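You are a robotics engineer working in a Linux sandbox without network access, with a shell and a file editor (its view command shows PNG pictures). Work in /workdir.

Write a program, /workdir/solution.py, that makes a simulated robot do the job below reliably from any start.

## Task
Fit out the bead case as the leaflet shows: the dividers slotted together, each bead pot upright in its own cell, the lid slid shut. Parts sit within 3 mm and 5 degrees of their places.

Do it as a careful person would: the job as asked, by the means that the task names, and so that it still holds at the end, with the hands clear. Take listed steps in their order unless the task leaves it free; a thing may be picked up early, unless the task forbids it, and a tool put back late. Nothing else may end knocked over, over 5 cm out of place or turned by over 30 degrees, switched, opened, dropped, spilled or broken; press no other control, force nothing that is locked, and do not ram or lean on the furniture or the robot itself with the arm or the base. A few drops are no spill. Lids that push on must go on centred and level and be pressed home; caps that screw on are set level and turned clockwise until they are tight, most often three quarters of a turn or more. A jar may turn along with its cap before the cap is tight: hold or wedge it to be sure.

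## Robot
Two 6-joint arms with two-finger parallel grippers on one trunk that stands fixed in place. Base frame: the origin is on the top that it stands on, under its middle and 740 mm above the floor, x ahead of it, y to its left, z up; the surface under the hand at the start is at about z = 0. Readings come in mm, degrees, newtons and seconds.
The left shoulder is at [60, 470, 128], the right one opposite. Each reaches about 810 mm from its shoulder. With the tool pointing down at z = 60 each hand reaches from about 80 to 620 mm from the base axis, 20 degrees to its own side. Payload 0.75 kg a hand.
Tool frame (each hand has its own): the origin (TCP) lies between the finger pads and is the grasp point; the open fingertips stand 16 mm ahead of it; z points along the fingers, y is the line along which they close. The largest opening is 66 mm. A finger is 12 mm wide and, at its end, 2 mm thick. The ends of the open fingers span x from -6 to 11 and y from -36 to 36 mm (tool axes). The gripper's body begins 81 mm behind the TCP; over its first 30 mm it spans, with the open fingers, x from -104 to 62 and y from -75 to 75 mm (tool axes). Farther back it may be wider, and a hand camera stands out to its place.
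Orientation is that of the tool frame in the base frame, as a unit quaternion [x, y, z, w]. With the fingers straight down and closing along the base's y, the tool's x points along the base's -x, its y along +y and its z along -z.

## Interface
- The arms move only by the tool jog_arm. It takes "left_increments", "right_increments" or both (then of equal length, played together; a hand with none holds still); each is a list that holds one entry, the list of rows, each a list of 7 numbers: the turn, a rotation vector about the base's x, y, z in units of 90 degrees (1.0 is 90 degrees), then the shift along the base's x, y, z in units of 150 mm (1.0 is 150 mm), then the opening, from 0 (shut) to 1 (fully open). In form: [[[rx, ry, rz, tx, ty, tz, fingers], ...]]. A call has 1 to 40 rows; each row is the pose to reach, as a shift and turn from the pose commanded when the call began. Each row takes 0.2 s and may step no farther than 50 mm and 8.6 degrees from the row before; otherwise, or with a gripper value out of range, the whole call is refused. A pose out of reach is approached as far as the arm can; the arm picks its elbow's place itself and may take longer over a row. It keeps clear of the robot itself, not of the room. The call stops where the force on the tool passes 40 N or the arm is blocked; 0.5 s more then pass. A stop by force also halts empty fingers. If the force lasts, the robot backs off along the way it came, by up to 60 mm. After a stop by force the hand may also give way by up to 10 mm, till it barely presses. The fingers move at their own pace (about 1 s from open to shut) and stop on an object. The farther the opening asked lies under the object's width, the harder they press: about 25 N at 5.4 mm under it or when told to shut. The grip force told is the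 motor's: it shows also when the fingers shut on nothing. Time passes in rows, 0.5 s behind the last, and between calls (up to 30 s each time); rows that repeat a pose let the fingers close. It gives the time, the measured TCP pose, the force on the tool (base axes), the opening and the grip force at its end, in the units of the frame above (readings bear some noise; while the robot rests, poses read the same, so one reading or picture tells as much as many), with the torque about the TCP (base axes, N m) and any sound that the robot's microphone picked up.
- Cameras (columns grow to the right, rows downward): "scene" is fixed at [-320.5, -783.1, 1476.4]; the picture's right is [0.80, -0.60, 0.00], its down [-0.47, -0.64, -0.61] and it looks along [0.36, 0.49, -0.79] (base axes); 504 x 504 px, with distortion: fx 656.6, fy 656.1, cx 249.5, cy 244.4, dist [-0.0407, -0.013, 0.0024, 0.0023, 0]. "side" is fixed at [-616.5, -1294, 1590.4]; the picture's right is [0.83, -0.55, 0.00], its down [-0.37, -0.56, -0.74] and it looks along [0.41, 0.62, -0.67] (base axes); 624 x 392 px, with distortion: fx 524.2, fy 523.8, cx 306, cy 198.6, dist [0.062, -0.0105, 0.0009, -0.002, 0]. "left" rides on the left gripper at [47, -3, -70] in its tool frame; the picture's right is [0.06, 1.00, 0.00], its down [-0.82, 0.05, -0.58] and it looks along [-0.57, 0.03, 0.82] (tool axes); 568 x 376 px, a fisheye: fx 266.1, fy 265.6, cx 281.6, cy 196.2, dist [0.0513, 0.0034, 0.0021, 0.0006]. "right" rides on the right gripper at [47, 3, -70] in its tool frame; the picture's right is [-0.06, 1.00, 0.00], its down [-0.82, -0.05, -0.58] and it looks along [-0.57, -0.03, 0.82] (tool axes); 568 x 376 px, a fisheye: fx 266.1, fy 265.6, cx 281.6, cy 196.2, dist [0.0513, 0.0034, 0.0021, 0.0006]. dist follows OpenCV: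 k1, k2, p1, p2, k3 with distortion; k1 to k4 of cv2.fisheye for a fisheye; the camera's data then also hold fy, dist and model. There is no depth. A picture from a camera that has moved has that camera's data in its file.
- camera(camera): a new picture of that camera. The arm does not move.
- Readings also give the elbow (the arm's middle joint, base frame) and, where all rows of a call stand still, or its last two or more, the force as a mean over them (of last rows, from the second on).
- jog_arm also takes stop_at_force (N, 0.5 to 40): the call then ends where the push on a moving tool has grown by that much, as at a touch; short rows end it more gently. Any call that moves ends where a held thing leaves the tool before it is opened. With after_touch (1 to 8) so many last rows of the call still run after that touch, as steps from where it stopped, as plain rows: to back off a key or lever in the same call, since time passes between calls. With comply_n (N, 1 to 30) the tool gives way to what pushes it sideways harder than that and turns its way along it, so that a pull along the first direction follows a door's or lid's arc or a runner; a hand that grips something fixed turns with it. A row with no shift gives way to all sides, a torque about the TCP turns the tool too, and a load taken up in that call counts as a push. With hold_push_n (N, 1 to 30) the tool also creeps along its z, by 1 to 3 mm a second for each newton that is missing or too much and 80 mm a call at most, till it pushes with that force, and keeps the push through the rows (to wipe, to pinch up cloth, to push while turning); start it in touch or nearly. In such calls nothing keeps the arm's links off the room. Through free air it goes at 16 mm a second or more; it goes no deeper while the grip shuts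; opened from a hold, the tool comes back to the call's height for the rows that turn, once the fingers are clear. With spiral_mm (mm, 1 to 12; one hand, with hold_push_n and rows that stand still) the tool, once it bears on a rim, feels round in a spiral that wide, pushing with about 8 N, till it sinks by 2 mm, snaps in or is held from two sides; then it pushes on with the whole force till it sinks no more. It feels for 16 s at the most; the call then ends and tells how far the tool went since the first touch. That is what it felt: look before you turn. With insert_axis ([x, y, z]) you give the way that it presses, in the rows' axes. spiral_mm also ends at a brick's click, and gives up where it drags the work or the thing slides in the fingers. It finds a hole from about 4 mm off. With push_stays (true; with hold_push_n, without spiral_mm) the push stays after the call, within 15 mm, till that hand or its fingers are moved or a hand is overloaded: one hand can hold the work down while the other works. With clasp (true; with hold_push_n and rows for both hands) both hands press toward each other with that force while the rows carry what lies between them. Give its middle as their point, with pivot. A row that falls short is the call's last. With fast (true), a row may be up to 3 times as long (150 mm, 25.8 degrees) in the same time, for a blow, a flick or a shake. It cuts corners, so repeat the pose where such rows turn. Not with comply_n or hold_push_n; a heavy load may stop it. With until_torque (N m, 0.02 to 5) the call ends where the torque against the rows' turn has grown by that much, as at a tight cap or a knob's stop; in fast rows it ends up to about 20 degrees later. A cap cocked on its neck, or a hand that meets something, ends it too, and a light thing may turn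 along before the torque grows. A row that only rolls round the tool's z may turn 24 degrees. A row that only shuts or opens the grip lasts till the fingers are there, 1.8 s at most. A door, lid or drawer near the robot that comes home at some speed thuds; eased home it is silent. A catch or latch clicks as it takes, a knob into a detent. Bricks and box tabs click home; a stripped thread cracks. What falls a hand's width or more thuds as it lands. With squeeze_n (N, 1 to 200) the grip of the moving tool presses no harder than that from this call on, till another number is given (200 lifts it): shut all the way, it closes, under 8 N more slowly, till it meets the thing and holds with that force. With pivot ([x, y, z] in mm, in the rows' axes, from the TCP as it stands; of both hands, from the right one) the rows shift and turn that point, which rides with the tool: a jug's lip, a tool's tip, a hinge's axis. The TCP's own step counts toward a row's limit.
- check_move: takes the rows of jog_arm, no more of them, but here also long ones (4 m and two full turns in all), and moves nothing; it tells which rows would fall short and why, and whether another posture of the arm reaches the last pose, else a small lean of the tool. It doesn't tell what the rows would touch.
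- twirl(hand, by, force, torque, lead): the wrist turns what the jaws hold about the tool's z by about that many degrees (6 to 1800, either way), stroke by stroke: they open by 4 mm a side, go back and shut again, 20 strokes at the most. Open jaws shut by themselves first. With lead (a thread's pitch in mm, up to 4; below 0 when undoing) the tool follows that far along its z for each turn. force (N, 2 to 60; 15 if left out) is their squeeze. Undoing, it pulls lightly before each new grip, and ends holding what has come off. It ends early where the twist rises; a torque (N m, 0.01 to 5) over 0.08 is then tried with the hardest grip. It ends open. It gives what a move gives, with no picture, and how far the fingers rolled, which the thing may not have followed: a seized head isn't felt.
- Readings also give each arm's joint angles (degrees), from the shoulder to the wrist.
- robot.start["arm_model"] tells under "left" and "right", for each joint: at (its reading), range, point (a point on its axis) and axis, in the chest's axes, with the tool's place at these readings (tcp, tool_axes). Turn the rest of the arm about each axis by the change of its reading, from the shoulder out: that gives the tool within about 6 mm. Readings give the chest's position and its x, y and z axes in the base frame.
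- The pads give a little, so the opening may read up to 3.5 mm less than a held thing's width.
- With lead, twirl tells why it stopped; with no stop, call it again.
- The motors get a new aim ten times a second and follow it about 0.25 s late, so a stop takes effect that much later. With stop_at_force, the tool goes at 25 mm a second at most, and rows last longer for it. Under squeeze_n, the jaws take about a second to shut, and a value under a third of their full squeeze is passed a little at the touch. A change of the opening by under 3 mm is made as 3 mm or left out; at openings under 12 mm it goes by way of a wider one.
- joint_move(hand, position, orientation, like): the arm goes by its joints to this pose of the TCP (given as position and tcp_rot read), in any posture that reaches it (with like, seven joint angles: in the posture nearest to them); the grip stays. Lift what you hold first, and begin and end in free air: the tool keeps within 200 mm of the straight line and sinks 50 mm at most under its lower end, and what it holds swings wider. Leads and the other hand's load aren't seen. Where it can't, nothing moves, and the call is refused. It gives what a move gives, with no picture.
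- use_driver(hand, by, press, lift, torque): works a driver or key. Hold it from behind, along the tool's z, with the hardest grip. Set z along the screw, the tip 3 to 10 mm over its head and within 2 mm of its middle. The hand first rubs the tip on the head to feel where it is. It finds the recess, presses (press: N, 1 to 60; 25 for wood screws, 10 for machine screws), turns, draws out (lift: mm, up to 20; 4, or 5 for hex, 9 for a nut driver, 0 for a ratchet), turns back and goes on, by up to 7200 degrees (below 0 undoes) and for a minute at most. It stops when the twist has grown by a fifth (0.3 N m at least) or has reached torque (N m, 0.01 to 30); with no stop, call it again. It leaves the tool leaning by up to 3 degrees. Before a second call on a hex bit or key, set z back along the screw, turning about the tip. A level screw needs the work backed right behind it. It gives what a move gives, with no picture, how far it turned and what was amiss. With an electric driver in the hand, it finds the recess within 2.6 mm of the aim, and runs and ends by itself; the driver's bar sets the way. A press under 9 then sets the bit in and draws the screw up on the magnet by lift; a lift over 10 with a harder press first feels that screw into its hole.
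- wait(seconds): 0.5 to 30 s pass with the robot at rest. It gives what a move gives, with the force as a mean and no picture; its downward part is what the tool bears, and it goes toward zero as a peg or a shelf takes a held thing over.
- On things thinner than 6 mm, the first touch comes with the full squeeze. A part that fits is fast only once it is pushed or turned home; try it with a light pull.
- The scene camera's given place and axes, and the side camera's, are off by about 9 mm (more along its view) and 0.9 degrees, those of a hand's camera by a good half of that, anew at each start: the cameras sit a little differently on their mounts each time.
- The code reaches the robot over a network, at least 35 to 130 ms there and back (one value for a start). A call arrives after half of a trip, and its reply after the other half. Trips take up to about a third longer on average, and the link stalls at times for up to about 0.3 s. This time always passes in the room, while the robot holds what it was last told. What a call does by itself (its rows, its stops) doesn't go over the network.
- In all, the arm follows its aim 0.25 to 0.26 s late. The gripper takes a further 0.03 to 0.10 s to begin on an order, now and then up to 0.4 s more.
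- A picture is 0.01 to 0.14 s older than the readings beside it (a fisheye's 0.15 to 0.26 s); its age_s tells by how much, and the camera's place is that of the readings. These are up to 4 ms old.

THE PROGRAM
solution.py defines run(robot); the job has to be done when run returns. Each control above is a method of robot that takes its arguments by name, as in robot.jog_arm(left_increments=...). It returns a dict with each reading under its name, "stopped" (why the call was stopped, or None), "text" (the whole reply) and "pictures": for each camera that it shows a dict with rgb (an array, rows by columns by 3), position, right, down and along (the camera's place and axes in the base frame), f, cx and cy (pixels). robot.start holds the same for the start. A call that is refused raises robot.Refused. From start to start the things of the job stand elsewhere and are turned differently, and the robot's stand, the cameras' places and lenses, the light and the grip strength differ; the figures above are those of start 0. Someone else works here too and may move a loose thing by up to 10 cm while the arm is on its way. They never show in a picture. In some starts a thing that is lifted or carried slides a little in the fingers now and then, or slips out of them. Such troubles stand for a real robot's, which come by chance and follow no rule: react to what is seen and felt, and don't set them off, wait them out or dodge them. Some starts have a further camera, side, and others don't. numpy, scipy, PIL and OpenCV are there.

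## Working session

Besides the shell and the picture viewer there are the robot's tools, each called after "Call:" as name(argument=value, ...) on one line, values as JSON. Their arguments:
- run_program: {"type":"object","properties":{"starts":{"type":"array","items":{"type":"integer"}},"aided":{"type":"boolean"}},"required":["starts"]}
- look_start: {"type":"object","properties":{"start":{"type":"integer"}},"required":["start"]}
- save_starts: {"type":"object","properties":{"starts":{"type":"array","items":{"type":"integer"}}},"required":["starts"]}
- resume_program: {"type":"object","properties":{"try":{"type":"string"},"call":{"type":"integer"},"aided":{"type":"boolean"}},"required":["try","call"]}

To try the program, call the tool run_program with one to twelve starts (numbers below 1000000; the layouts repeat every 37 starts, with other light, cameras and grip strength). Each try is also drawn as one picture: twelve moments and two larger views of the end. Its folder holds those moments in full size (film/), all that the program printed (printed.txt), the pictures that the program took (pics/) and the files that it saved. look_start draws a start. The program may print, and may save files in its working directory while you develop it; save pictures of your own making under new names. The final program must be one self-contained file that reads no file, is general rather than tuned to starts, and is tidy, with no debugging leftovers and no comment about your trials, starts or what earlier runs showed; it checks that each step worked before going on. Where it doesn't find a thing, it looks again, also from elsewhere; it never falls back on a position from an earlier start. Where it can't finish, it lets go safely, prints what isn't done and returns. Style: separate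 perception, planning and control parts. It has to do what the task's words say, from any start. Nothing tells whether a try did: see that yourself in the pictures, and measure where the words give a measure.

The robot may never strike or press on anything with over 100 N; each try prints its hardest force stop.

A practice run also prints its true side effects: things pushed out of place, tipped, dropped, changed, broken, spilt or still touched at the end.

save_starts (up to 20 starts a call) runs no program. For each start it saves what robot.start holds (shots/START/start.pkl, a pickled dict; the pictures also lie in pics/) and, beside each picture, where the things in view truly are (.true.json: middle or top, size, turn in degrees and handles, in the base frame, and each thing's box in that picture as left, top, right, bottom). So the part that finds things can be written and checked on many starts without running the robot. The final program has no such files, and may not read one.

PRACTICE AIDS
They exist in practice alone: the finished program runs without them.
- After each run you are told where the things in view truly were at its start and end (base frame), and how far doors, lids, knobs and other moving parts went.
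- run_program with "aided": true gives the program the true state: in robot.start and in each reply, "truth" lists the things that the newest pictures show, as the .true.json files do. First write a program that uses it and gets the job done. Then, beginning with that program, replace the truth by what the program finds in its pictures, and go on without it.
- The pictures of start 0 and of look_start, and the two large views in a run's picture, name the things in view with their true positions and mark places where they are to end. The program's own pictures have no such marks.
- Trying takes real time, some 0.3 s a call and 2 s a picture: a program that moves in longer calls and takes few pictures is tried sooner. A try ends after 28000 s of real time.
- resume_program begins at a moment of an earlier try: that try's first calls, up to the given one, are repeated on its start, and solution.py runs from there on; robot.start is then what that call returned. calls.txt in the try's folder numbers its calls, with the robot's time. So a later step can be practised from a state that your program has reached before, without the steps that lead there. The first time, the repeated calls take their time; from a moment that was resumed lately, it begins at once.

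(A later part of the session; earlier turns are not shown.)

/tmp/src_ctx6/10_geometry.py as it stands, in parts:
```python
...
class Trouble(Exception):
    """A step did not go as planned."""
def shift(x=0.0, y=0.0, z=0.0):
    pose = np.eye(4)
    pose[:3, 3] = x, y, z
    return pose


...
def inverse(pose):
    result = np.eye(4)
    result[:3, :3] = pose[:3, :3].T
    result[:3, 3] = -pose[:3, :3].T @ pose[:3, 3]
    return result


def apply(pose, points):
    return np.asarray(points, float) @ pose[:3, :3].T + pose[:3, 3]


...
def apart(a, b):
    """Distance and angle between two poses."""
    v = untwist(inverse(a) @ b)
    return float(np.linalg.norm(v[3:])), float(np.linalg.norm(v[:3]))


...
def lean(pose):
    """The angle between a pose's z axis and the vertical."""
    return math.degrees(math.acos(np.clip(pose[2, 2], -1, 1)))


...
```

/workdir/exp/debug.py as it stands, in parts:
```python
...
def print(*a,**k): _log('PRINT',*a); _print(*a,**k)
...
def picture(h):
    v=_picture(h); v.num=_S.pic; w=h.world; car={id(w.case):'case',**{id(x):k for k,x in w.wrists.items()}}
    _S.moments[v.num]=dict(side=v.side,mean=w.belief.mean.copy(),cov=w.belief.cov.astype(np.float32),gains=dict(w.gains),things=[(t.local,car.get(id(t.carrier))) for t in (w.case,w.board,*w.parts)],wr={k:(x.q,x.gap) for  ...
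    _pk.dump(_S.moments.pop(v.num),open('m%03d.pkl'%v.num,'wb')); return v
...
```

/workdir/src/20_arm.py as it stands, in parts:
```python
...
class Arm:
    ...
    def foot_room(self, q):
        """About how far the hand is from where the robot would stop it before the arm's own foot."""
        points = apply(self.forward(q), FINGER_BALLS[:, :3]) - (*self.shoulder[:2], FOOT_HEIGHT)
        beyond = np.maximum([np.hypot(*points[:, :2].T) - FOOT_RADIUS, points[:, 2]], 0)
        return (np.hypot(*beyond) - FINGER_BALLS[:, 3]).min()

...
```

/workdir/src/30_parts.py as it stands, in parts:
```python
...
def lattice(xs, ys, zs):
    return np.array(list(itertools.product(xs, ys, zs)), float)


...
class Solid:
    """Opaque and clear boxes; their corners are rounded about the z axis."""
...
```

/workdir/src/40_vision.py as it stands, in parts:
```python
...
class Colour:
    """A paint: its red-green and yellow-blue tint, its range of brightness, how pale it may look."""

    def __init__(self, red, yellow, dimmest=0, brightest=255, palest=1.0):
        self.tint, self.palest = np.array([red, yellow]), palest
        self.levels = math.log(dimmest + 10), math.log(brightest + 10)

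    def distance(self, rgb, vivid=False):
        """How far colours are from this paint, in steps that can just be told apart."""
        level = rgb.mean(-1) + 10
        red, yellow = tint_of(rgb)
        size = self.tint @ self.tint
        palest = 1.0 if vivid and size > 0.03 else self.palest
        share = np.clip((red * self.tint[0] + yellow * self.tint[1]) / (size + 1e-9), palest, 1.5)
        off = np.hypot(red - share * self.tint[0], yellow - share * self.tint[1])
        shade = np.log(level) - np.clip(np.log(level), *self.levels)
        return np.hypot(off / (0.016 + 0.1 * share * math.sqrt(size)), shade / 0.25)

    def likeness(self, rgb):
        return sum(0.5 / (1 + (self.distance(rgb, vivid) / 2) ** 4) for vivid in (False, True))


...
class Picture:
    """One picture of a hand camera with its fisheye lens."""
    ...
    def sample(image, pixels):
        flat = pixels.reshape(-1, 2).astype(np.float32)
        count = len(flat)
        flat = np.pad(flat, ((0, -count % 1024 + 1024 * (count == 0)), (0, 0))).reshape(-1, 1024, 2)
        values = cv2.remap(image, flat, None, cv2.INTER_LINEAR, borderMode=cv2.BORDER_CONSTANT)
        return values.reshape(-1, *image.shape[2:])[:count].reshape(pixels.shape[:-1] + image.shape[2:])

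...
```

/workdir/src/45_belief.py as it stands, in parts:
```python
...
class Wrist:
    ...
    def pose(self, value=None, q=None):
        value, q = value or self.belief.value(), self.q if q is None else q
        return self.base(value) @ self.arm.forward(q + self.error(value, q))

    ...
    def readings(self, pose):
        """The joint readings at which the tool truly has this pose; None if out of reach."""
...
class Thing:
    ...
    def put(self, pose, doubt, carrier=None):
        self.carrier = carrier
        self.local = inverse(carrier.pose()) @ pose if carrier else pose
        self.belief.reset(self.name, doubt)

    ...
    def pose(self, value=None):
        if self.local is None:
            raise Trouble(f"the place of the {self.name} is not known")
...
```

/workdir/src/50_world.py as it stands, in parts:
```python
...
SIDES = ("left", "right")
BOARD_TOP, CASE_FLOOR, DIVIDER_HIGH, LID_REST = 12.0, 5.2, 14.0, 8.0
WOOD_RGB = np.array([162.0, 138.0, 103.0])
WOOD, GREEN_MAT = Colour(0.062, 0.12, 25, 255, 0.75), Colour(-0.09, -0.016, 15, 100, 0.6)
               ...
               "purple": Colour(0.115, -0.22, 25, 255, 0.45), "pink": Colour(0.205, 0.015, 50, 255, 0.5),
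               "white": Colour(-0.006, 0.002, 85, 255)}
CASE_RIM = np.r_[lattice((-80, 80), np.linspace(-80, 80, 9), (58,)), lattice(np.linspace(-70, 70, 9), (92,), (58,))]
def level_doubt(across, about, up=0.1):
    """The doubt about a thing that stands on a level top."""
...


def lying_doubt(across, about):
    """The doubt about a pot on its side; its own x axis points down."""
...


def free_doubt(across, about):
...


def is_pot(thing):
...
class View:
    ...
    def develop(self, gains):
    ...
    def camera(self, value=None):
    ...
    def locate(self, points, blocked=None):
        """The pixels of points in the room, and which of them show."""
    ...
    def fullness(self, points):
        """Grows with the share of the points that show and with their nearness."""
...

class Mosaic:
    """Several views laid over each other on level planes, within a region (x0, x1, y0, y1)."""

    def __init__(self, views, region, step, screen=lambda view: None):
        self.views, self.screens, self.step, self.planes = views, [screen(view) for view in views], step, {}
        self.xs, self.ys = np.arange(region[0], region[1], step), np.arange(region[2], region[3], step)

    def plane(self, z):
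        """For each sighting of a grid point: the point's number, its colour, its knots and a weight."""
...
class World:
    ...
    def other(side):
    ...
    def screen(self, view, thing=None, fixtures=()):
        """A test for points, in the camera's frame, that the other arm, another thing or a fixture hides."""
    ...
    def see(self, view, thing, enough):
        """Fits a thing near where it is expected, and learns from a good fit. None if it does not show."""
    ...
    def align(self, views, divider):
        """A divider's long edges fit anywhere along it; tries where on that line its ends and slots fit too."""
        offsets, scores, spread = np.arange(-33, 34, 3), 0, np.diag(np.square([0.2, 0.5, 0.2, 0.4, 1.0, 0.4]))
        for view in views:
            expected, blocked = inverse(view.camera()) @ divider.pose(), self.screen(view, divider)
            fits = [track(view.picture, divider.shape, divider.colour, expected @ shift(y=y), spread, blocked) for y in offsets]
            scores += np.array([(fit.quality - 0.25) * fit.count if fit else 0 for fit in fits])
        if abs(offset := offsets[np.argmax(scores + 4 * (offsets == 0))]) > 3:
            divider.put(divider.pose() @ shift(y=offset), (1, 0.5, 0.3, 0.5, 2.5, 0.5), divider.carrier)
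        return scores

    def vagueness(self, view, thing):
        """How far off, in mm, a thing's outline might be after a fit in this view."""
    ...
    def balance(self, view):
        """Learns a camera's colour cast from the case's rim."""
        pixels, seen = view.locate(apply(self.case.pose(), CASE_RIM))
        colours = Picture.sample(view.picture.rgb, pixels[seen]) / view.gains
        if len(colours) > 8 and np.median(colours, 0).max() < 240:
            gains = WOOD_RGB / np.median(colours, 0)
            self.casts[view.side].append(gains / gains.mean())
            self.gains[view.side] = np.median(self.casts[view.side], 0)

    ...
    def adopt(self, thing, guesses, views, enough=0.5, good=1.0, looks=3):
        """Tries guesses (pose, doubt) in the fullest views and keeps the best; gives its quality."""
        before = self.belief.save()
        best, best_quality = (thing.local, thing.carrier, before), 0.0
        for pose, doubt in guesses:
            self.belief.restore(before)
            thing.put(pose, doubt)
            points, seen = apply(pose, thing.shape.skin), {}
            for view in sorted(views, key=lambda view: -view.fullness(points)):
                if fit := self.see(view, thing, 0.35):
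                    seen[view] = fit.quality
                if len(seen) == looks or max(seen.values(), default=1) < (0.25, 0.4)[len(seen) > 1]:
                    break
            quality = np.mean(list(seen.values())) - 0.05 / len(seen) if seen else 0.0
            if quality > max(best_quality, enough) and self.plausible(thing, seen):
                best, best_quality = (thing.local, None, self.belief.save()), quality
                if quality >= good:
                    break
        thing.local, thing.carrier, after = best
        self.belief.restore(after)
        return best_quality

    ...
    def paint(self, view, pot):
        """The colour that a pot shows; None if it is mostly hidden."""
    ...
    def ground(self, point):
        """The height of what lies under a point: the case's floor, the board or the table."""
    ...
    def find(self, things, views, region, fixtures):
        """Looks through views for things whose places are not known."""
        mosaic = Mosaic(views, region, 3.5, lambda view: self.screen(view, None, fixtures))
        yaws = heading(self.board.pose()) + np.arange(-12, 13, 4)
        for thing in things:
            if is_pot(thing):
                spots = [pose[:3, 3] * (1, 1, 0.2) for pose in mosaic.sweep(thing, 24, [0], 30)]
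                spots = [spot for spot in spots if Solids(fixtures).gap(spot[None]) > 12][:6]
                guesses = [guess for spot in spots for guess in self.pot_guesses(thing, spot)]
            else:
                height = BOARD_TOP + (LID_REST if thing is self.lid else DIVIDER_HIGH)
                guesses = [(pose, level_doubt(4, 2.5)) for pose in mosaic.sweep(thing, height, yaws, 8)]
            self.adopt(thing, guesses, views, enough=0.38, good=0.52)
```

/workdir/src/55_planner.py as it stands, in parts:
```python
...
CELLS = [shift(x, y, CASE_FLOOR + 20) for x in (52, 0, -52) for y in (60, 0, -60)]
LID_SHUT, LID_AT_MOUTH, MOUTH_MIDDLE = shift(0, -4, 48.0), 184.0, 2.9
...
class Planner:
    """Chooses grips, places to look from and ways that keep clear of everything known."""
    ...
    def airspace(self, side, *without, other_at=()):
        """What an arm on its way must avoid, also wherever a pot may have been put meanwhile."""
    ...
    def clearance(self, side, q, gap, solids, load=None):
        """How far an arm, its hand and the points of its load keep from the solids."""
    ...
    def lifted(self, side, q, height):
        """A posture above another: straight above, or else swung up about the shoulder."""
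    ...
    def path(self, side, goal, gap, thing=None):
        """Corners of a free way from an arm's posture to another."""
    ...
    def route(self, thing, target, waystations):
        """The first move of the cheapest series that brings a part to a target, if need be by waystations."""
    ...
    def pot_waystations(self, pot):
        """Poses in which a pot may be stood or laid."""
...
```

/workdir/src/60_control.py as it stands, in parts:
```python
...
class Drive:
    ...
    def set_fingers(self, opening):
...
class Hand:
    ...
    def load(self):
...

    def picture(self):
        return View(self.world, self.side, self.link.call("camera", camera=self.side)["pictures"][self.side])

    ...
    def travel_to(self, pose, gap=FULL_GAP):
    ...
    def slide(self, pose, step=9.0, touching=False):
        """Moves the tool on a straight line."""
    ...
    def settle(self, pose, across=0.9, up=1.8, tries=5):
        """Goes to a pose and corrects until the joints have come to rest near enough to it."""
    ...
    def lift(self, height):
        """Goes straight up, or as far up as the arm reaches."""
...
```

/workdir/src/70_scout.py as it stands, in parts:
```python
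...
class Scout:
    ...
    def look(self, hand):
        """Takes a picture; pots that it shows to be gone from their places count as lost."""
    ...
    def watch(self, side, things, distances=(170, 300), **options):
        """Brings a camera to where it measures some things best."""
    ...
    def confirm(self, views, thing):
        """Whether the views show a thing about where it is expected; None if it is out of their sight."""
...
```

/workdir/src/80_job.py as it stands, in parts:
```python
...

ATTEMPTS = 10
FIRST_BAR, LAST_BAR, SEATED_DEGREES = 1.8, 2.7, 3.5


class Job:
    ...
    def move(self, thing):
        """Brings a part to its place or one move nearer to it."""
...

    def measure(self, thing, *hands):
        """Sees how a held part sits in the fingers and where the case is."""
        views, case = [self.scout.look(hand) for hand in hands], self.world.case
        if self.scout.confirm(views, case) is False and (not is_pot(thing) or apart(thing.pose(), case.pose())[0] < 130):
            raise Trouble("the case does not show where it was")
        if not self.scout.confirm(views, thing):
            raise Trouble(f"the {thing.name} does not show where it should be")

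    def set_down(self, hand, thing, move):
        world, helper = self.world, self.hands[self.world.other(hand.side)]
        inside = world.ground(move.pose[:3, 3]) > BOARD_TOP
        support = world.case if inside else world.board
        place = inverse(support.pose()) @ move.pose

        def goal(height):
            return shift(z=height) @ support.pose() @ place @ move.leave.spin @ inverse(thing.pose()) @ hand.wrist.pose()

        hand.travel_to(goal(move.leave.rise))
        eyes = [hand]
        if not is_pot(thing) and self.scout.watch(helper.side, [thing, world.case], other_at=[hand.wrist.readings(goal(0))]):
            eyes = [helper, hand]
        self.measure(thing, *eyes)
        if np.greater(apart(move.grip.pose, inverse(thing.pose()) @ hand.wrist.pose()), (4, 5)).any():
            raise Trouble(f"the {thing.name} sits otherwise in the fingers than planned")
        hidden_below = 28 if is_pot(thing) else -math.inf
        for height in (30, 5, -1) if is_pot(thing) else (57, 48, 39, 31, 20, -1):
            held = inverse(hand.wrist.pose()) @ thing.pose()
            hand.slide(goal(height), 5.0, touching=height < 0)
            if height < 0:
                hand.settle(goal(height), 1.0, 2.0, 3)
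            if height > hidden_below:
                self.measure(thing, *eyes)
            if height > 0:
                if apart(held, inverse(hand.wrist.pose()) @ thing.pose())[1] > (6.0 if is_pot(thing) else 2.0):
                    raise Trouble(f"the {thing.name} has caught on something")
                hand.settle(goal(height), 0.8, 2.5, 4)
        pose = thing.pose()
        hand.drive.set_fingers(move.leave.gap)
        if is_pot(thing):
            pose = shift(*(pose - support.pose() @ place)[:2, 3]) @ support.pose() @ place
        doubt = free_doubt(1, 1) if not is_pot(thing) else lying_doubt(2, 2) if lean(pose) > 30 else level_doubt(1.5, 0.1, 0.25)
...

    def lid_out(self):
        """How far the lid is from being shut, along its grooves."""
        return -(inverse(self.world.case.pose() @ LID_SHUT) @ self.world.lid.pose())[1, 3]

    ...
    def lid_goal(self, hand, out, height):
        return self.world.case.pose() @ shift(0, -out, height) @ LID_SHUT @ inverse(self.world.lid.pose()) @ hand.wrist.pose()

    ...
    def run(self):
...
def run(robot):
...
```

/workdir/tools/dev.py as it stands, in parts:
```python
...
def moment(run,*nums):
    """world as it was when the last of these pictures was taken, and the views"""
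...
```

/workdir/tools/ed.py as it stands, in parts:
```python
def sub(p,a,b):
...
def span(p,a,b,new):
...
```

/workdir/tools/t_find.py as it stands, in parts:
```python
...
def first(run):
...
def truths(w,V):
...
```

View /workdir/view/a.png

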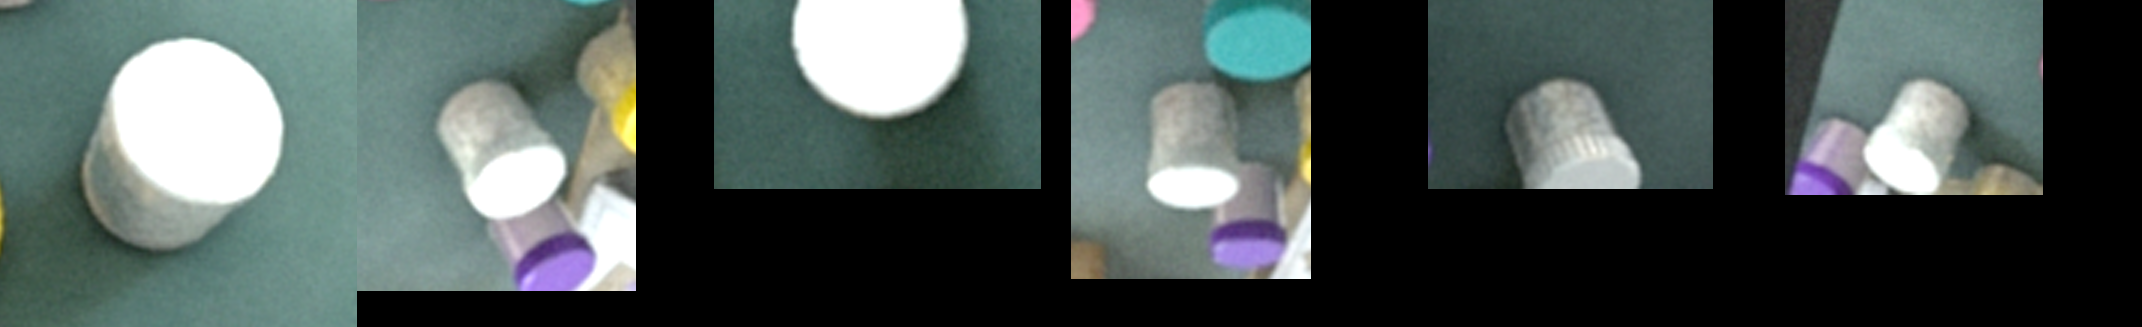

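```bash
cd /workdir && cat > /tmp/a.py <<'EOF'
__name__='x'
exec(open('/workdir/tools/t_find.py').read())
def lt(c): c=np.log(c+5); return np.array([c[0]-c[1],c[2]-c[1]])*100
def one(run):
    try: w,V=first(run); tr,C=truths(w,V); x=tr['white bead pot']
    except Exception as e: return []
    p=w.case.pose()@inverse(C)@shift(*x['centre']); t=w.pots[-1]; t.put(shift(*p[:3,3]),level_doubt(3,.1,.4)); out=[]
    mat=apply(w.board.pose(),lattice(np.linspace(-140,140,10),np.linspace(-380,380,24),[0])); mat=mat[np.abs(apply(inverse(w.case.pose()),mat)[:,:2]).max(1)>115]
    for side in SIDES:
        rim,m,wh=[],[],[]
        for v in V:
            if v.side!=side: continue
            v.develop(np.ones(3))
            for pts,acc,sc in ((apply(w.case.pose(),CASE_RIM),rim,None),(mat,m,w.screen(v))):
                px,seen=v.locate(pts,sc)
                if seen.sum()>8: acc.append(np.median(Picture.sample(v.picture.rgb,px[seen]),0))
            c=w.paint(v,t)
            if c is not None and c.max()<245 and apart(v.camera(),p)[0]<400: wh.append(c)
        if len(wh)>=2: out.append((run[5:8]+run[14:],side[0],*[np.median([lt(c) for c in a],0) for a in (rim,m,wh)]))
    return out
R=sum(Pool(2).map(one,sorted(glob.glob('runs/02[245]_*')),1),[])
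for r in R: print(r[0],r[1],*[x.round().astype(int) for x in r[2:]])
A=np.array([np.r_[r[2],r[3],r[4]] for r in R]); print(A.mean(0),A.std(0))
for name,ref in (('rim',A[:,:2]),('mat',A[:,2:4]),('both',(A[:,:2]+A[:,2:4])/2),('half',(A[:,:2]+A[:,2:4])/3)): d=A[:,4:]-ref; print(name,d.std(0),np.abs(d-d.mean(0)).max(0))
EOF
export OMP_NUM_THREADS=1; python3 /tmp/a.py | tail -42
```

```text
Traceback (most recent call last):
  File "/tmp/a.py", line 21, in <module>
    R=sum(Pool(2).map(one,sorted(glob.glob('runs/02[245]_*')),1),[])
          ~~~~~~~~~~~^^^^^^^^^^^^^^^^^^^^^^^^^^^^^^^^^^^^^^^^^^^
_pickle.PicklingError: Can't pickle <function one at 0x7ff7eeac8f40>: import of module 'x' failed
```

```bash
cd /workdir && sed -i "s/^def lt(c)/__name__='__main__'\ndef lt(c)/" /tmp/a.py; export OMP_NUM_THREADS=1; python3 /tmp/a.py | tail -42
```

```text
0220 l [ 13 -28] [-28  -5] [-6  1]
02216 l [ 13 -26] [-26  -6] [-3 -1]
02225 l [ 13 -33] [-16 -10] [-6 -5]
02227 l [  9 -26] [-28  -5] [-8  0]
02227 r [ 11 -27] [-26  -2] [-8  0]
0223 l [ 10 -27] [-27  -4] [-6 -2]
0223 r [  9 -27] [-28  -1] [-8 -2]
0224 l [ 24 -36] [ -4 -13] [ 5 -8]
0224 r [ 12 -31] [-24  -5] [-9 -2]
02437 l [  7 -21] [-27  -3] [-8  2]
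02441 l [  8 -25] [-32  -2] [-10   3]
02442 l [ 12 -25] [-27  -2] [-6  3]
02455 l [  2 -21] [-35   1] [-14   6]
02455 r [ 11 -24] [-24  -1] [-4 -1]
02460 l [ 10 -23] [-27  -3] [-5  3]
02462 l [ 13 -28] [-26  -5] [-5  0]
02464 l [ 18 -32] [-19  -9] [-1 -3]
02464 r [ 15 -27] [-23  -6] [-4 -6]
02470 l [ 11 -28] [-31  -4] [-7  1]
02473 l [ 10 -32] [-30  -2] [-12   2]
02575 l [ 10 -31] [-27  -8] [-6 -3]
02580 l [  8 -22] [-29   2] [-10   6]
02580 r [ 15 -25] [-22  -2] [-4  2]
02581 l [ 14 -29] [-24  -8] [-3 -2]
02584 l [ 13 -29] [-20  -9] [-2 -6]
02585 l [ 15 -29] [-21  -5] [-3 -1]
02586 l [ 13 -27] [-20  -5] [ 2 -7]
02589 l [ 15 -29] [-16  -5] [-4 -1]
02589 r [ 16 -30] [-22  -6] [-2 -3]
02593 l [  8 -26] [-28  -6] [-8 -1]
02594 l [ 10 -23] [-27  -3] [-6  2]
02595 l [ 16 -36] [-22 -13] [-1 -7]
02596 l [  9 -25] [-30  -2] [-10   2]
[ 11.92 -27.45 -24.78  -4.7   -5.49  -0.9 ] [3.76 3.68 5.6  3.48 3.83 3.54]
rim [1.82 2.72] [5.56 8.33]
mat [3.18 2.07] [9.47 6.45]
both [2.07 2.17] [5.36 6.87]
half [1.8  2.18] [5.05 6.72]
```

```bash
cd /workdir && cat > /tmp/e1.py <<'EOF'
import sys; sys.path.insert(0,'tools')
from ed import *
W='src/50_world.py'; V='src/40_vision.py'; S='src/70_scout.py'; J='src/80_job.py'; C='src/60_control.py'; P='src/55_planner.py'
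sub(V,'''    """A paint: its red-green and yellow-blue tint, its range of brightness, how pale it may look."""

    def __init__(self, red, yellow, dimmest=0, brightest=255, palest=1.0):
        self.tint, self.palest = np.array([red, yellow]), palest
''','''    """A paint: its red-green and yellow-blue tint, its range of brightness, how pale and how warm or cold it may look."""

    def __init__(self, red, yellow, dimmest=0, brightest=255, palest=1.0, cast=0.0):
        self.tint, self.palest, self.cast = np.array([red, yellow]), palest, cast
''')
sub(V,'''        off = np.hypot(red - share * self.tint[0], yellow - share * self.tint[1])
''','''        red, yellow = red - share * self.tint[0], yellow - share * self.tint[1]
        warmth = np.clip(0.55 * red + 0.83 * yellow, -self.cast, self.cast)
        off = np.hypot(red - 0.55 * warmth, yellow - 0.83 * warmth)
''')
sub(W,"Colour(-0.006, 0.002, 85, 255)","Colour(-0.008, -0.004, 75, 255, cast=0.02)")
sub(W,'''        """Learns a camera's colour cast from the case's rim."""''','''        """Learns a camera's colour cast from the case's rim; a part of that cast is only the light there."""''')
sub(W,"gains = WOOD_RGB / np.median(colours, 0)","gains = (WOOD_RGB / np.median(colours, 0)) ** 0.6 * USUAL_GAINS ** 0.4")
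sub(W,"WOOD_RGB = np.array([162.0, 138.0, 103.0])","WOOD_RGB, USUAL_GAINS = np.array([162.0, 138.0, 103.0]), np.array([1.035, 1.0, 0.99])")
sub(W,'''            divider.put(divider.pose() @ shift(y=offset), (1, 0.5, 0.3, 0.5, 2.5, 0.5), divider.carrier)
        return scores
''','''            divider.put(divider.pose() @ shift(y=offset), (1, 0.5, 0.3, 0.5, 2.5, 0.5), divider.carrier)
            for view in views:
                self.see(view, divider, 0.25)
''')
sub(W,'''            self.adopt(thing, guesses, views, enough=0.38, good=0.52)
''','''            if self.adopt(thing, guesses, views, enough=0.38, good=0.52) and thing.shape.slim:
                self.align(fullest(views, thing)[:3], thing)
''')
sub(W,'''            points, seen = apply(pose, thing.shape.skin), {}
            for view in sorted(views, key=lambda view: -view.fullness(points)):
''','''            seen = {}
            for view in fullest(views, thing):
''')
sub(W,'''class Mosaic:''','''def fullest(views, thing):
    """Some views, in the order of how well they may show a thing."""
    points = apply(thing.pose(), thing.shape.skin)
    return sorted(views, key=lambda view: -view.fullness(points))


class Mosaic:''')
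span(J,'    def measure(self','    def lid_out','''    def measure(self, thing, *hands):
        """Sees how a held part sits in the fingers and where the case is; gives the views."""
        views, case = [self.scout.look(hand) for hand in hands], self.world.case
        if self.scout.confirm(views, case) is False and (not is_pot(thing) or apart(thing.pose(), case.pose())[0] < 130):
            raise Trouble("the case does not show where it was")
        if not self.scout.confirm(views, thing):
            raise Trouble(f"the {thing.name} does not show where it should be")
        return views

    def set_down(self, hand, thing, move):
        world, helper = self.world, self.hands[self.world.other(hand.side)]
        inside = world.ground(move.pose[:3, 3]) > BOARD_TOP
        support = world.case if inside else world.board
        place = inverse(support.pose()) @ move.pose

        def goal(height):
            return shift(z=height) @ support.pose() @ place @ move.leave.spin @ hand.grip()

        hand.travel_to(goal(move.leave.rise))
        eyes = [hand]
        if not is_pot(thing) and self.scout.watch(helper.side, [thing, world.case], other_at=[hand.wrist.readings(goal(0))]):
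            eyes = [helper, hand]
        views = self.measure(thing, *eyes)
        if not is_pot(thing):
            world.align(views, thing)
        if np.greater(apart(move.grip.pose, hand.grip()), (4, 5)).any():
            raise Trouble(f"the {thing.name} sits otherwise in the fingers than planned")
        if is_pot(thing):
            self.lower_pot(hand, goal)
            pose = shift(*(thing.pose() - support.pose() @ place)[:2, 3]) @ support.pose() @ place
            doubt = lying_doubt(2, 2) if lean(pose) > 30 else level_doubt(1.5, 0.1, 0.25)
        else:
            self.lower_divider(hand, goal, eyes)
            pose, doubt = thing.pose(), free_doubt(1, 1)
        hand.drive.set_fingers(move.leave.gap)
        thing.put(pose, doubt, support if inside else None)
        hand.lift(move.leave.rise)
        self.measure(thing, *eyes)

    def lower_pot(self, hand, goal):
        """Measures a pot for the last time above the dividers, which hide it farther down."""
        hand.slide(goal(30), 5.0)
        self.measure(hand.load, hand)
        hand.settle(goal(30), 0.8, 2.5, 3)
        hand.slide(goal(5), 5.0)
        hand.settle(goal(5), 0.8, 2.5, 4)
        hand.slide(goal(-1), 5.0, touching=True)
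        hand.settle(goal(-1), 1.0, 2.0, 3)

    def lower_divider(self, hand, goal, eyes):
        """Goes down by stages; a divider that catches and tips in the fingers is levelled a stage higher."""
        stage = 0
        for _ in range(3 * len(DIVIDER_STAGES)):
            height, grip = DIVIDER_STAGES[stage], hand.grip()
            hand.slide(goal(height), 5.0, touching=height < 25)
            self.measure(hand.load, *eyes)
            if apart(grip, hand.grip())[1] > 1.8:
                stage = max(stage - 1, 0)
                continue
            hand.settle(goal(height), 0.8 if height > 25 else 1.2, 2.0, 4)
            stage += 1
            if stage == len(DIVIDER_STAGES):
                return
        hand.slide(goal(DIVIDER_STAGES[stage]), 5.0, touching=True)
        raise Trouble(f"the {hand.load.name} keeps catching on something")

''')
sub(J,"ATTEMPTS = 10\n","ATTEMPTS = 10\nDIVIDER_STAGES = (57, 48, 39, 31, 21, 10, -1)\n")
sub(J,"@ LID_SHUT @ inverse(self.world.lid.pose()) @ hand.wrist.pose()","@ LID_SHUT @ hand.grip()")
sub(C,'''    def picture(self):''','''    def grip(self):
        """The tool's pose on its load."""
        if self.load is None:
            raise Trouble(f"the {self.side} hand holds nothing")
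        return inverse(self.load.pose()) @ self.wrist.pose()

    def picture(self):''')
EOF
python3 /tmp/e1.py; cat > /tmp/a.py <<'EOF'
exec(open('/workdir/tools/dev.py').read())
import os
G=[]
for run in glob.glob('runs/02[245]_*'):
    f=sorted(glob.glob(run+'/m*.pkl'))[-1]; G+=list(pickle.load(open(f,'rb'))['gains'].values())
print(np.mean(G,0),np.std(G,0))
# no free way
w,_=moment('runs/025_start89',255); st=pickle.load(open('runs/025_start89/state_253.pkl','rb'))
P=Planner(w,lambda *a:True); P.explored=True; P.stands={t:(p,Solid(s)) for t,(p,s) in zip(w.parts,st['stands'])}
t=w.pots[1]; m=P.route(t,w.case.pose()@CELLS[1],P.pot_waystations(t)); print(m.side,m.grip.pose[:3,2],m.take)
tool=shift(z=m.take.rise)@t.pose()@m.take.spin@m.grip.pose; q=w.wrists[m.side].readings(tool); print(tool,q,w.wrists['left'].q)
S=P.airspace(m.side)
for h in (0,10,35,80,150):
    u=P.lifted(m.side,q,h) if h else q; print(h,u,P.clearance(m.side,u,66,S),P.clearance(m.side,u,58,S),w.wrists[m.side].arm.foot_room(u))
print(P.clearance(m.side,w.wrists['left'].q,66,S))
try: print(P.path(m.side,q,66))
except Trouble as e: print(e)
EOF
python3 /tmp/a.py
```

```text
[1.03 0.99 0.98] [0.04 0.01 0.04]
left [ 0.71  0.   -0.71] Stance(cost=np.float64(0.6766791625150339), spin=array([[1., 0., 0., 0.],
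       [0., 1., 0., 0.],
       [0., 0., 1., 0.],
       [0., 0., 0., 1.]]), gap=np.int64(58), rise=np.float64(79.34294768596669), room=7.73457861228222)
[[  0.7    0.06   0.71  96.21]
 [  0.04  -1.     0.04 153.59]
 [  0.71   0.    -0.7  105.82]
 [  0.     0.     0.     1.  ]] [107.59   7.47 117.66 -43.8   80.62 -51.59] [ 71.2    5.72 105.91  -0.8   75.09 -15.6 ]
0 [107.59   7.47 117.66 -43.8   80.62 -51.59] 7.734593278969442 7.734593278969442 147.63884219330834
10 [107.6    6.39 116.85 -43.57  82.02 -52.89] 7.7345764157506665 7.7345764157506665 151.3319821507277
35 [107.6    3.93 114.56 -43.13  85.54 -56.09] 7.7345795846908345 7.7345795846908345 162.20700946559285
80 [107.62   0.44 109.5  -42.84  91.92 -61.77] 7.734584294647718 7.734584294647718 186.81251600397343
150 [107.64  -2.53  99.24 -43.66 101.79 -70.64] 7.734589730024069 7.734589730024069 232.04779860192787
32.39938011206115
the left arm has no free way
```

```bash
cd /workdir && wc -l src/*.py && ls tools exp runs | head -120
```

```text
    17 src/00_head.py
    74 src/10_geometry.py
    87 src/20_arm.py
   257 src/30_parts.py
   202 src/40_vision.py
   164 src/45_belief.py
   361 src/50_world.py
   312 src/55_planner.py
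   205 src/60_control.py
   215 src/70_scout.py
   298 src/80_job.py
  2192 total
exp:
base.py
body.py
body2.py
collect.py
ctl.py
debug.py
jm.py
kin.py
lidlook.py
rec.py

runs:
003_start8
004_start8
005_start8
006_start8
007_start8
008_start0
008_start3
008_start8
009_start8
010_start3
010_start8
011_start8
012_start0
012_start13
012_start16
012_start2
012_start22
012_start27
012_start32
012_start34
012_start35
012_start4
012_start6
012_start9
013_start8
014_start8
015_start8
016_start8
017_start8
018_start8
019_start8
020_start8
021_start8
022_start0
022_start13
022_start16
022_start2
022_start25
022_start27
022_start3
022_start34
022_start4
022_start9
023_start9
024_start37
024_start41
024_start42
024_start46
024_start51
024_start55
024_start60
024_start62
024_start64
024_start70
024_start71
024_start73
025_start75
025_start80
025_start81
025_start84
025_start85
025_start86
025_start89
025_start91
025_start93
025_start94
025_start95
025_start96

tools:
build.py
crop.py
dev.py
ed.py
kin0.py
lib0.py
lib1.py
mk.sh
mont.py
plot.py
replay.py
sheet.py
summ.py
t_build.py
t_cal.py
t_cams.py
t_close.py
t_col.py
t_col2.py
t_dark.py
t_dims.py
t_div.py
t_drift.py
t_find.py
t_fing.py
t_fits.py
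t_held.py
t_leaf.py
t_lid.py
t_model.py
t_ov.py
t_plan.py
t_plan2.py
t_pot.py
t_pot2.py
t_pot3.py
t_r13.py
```

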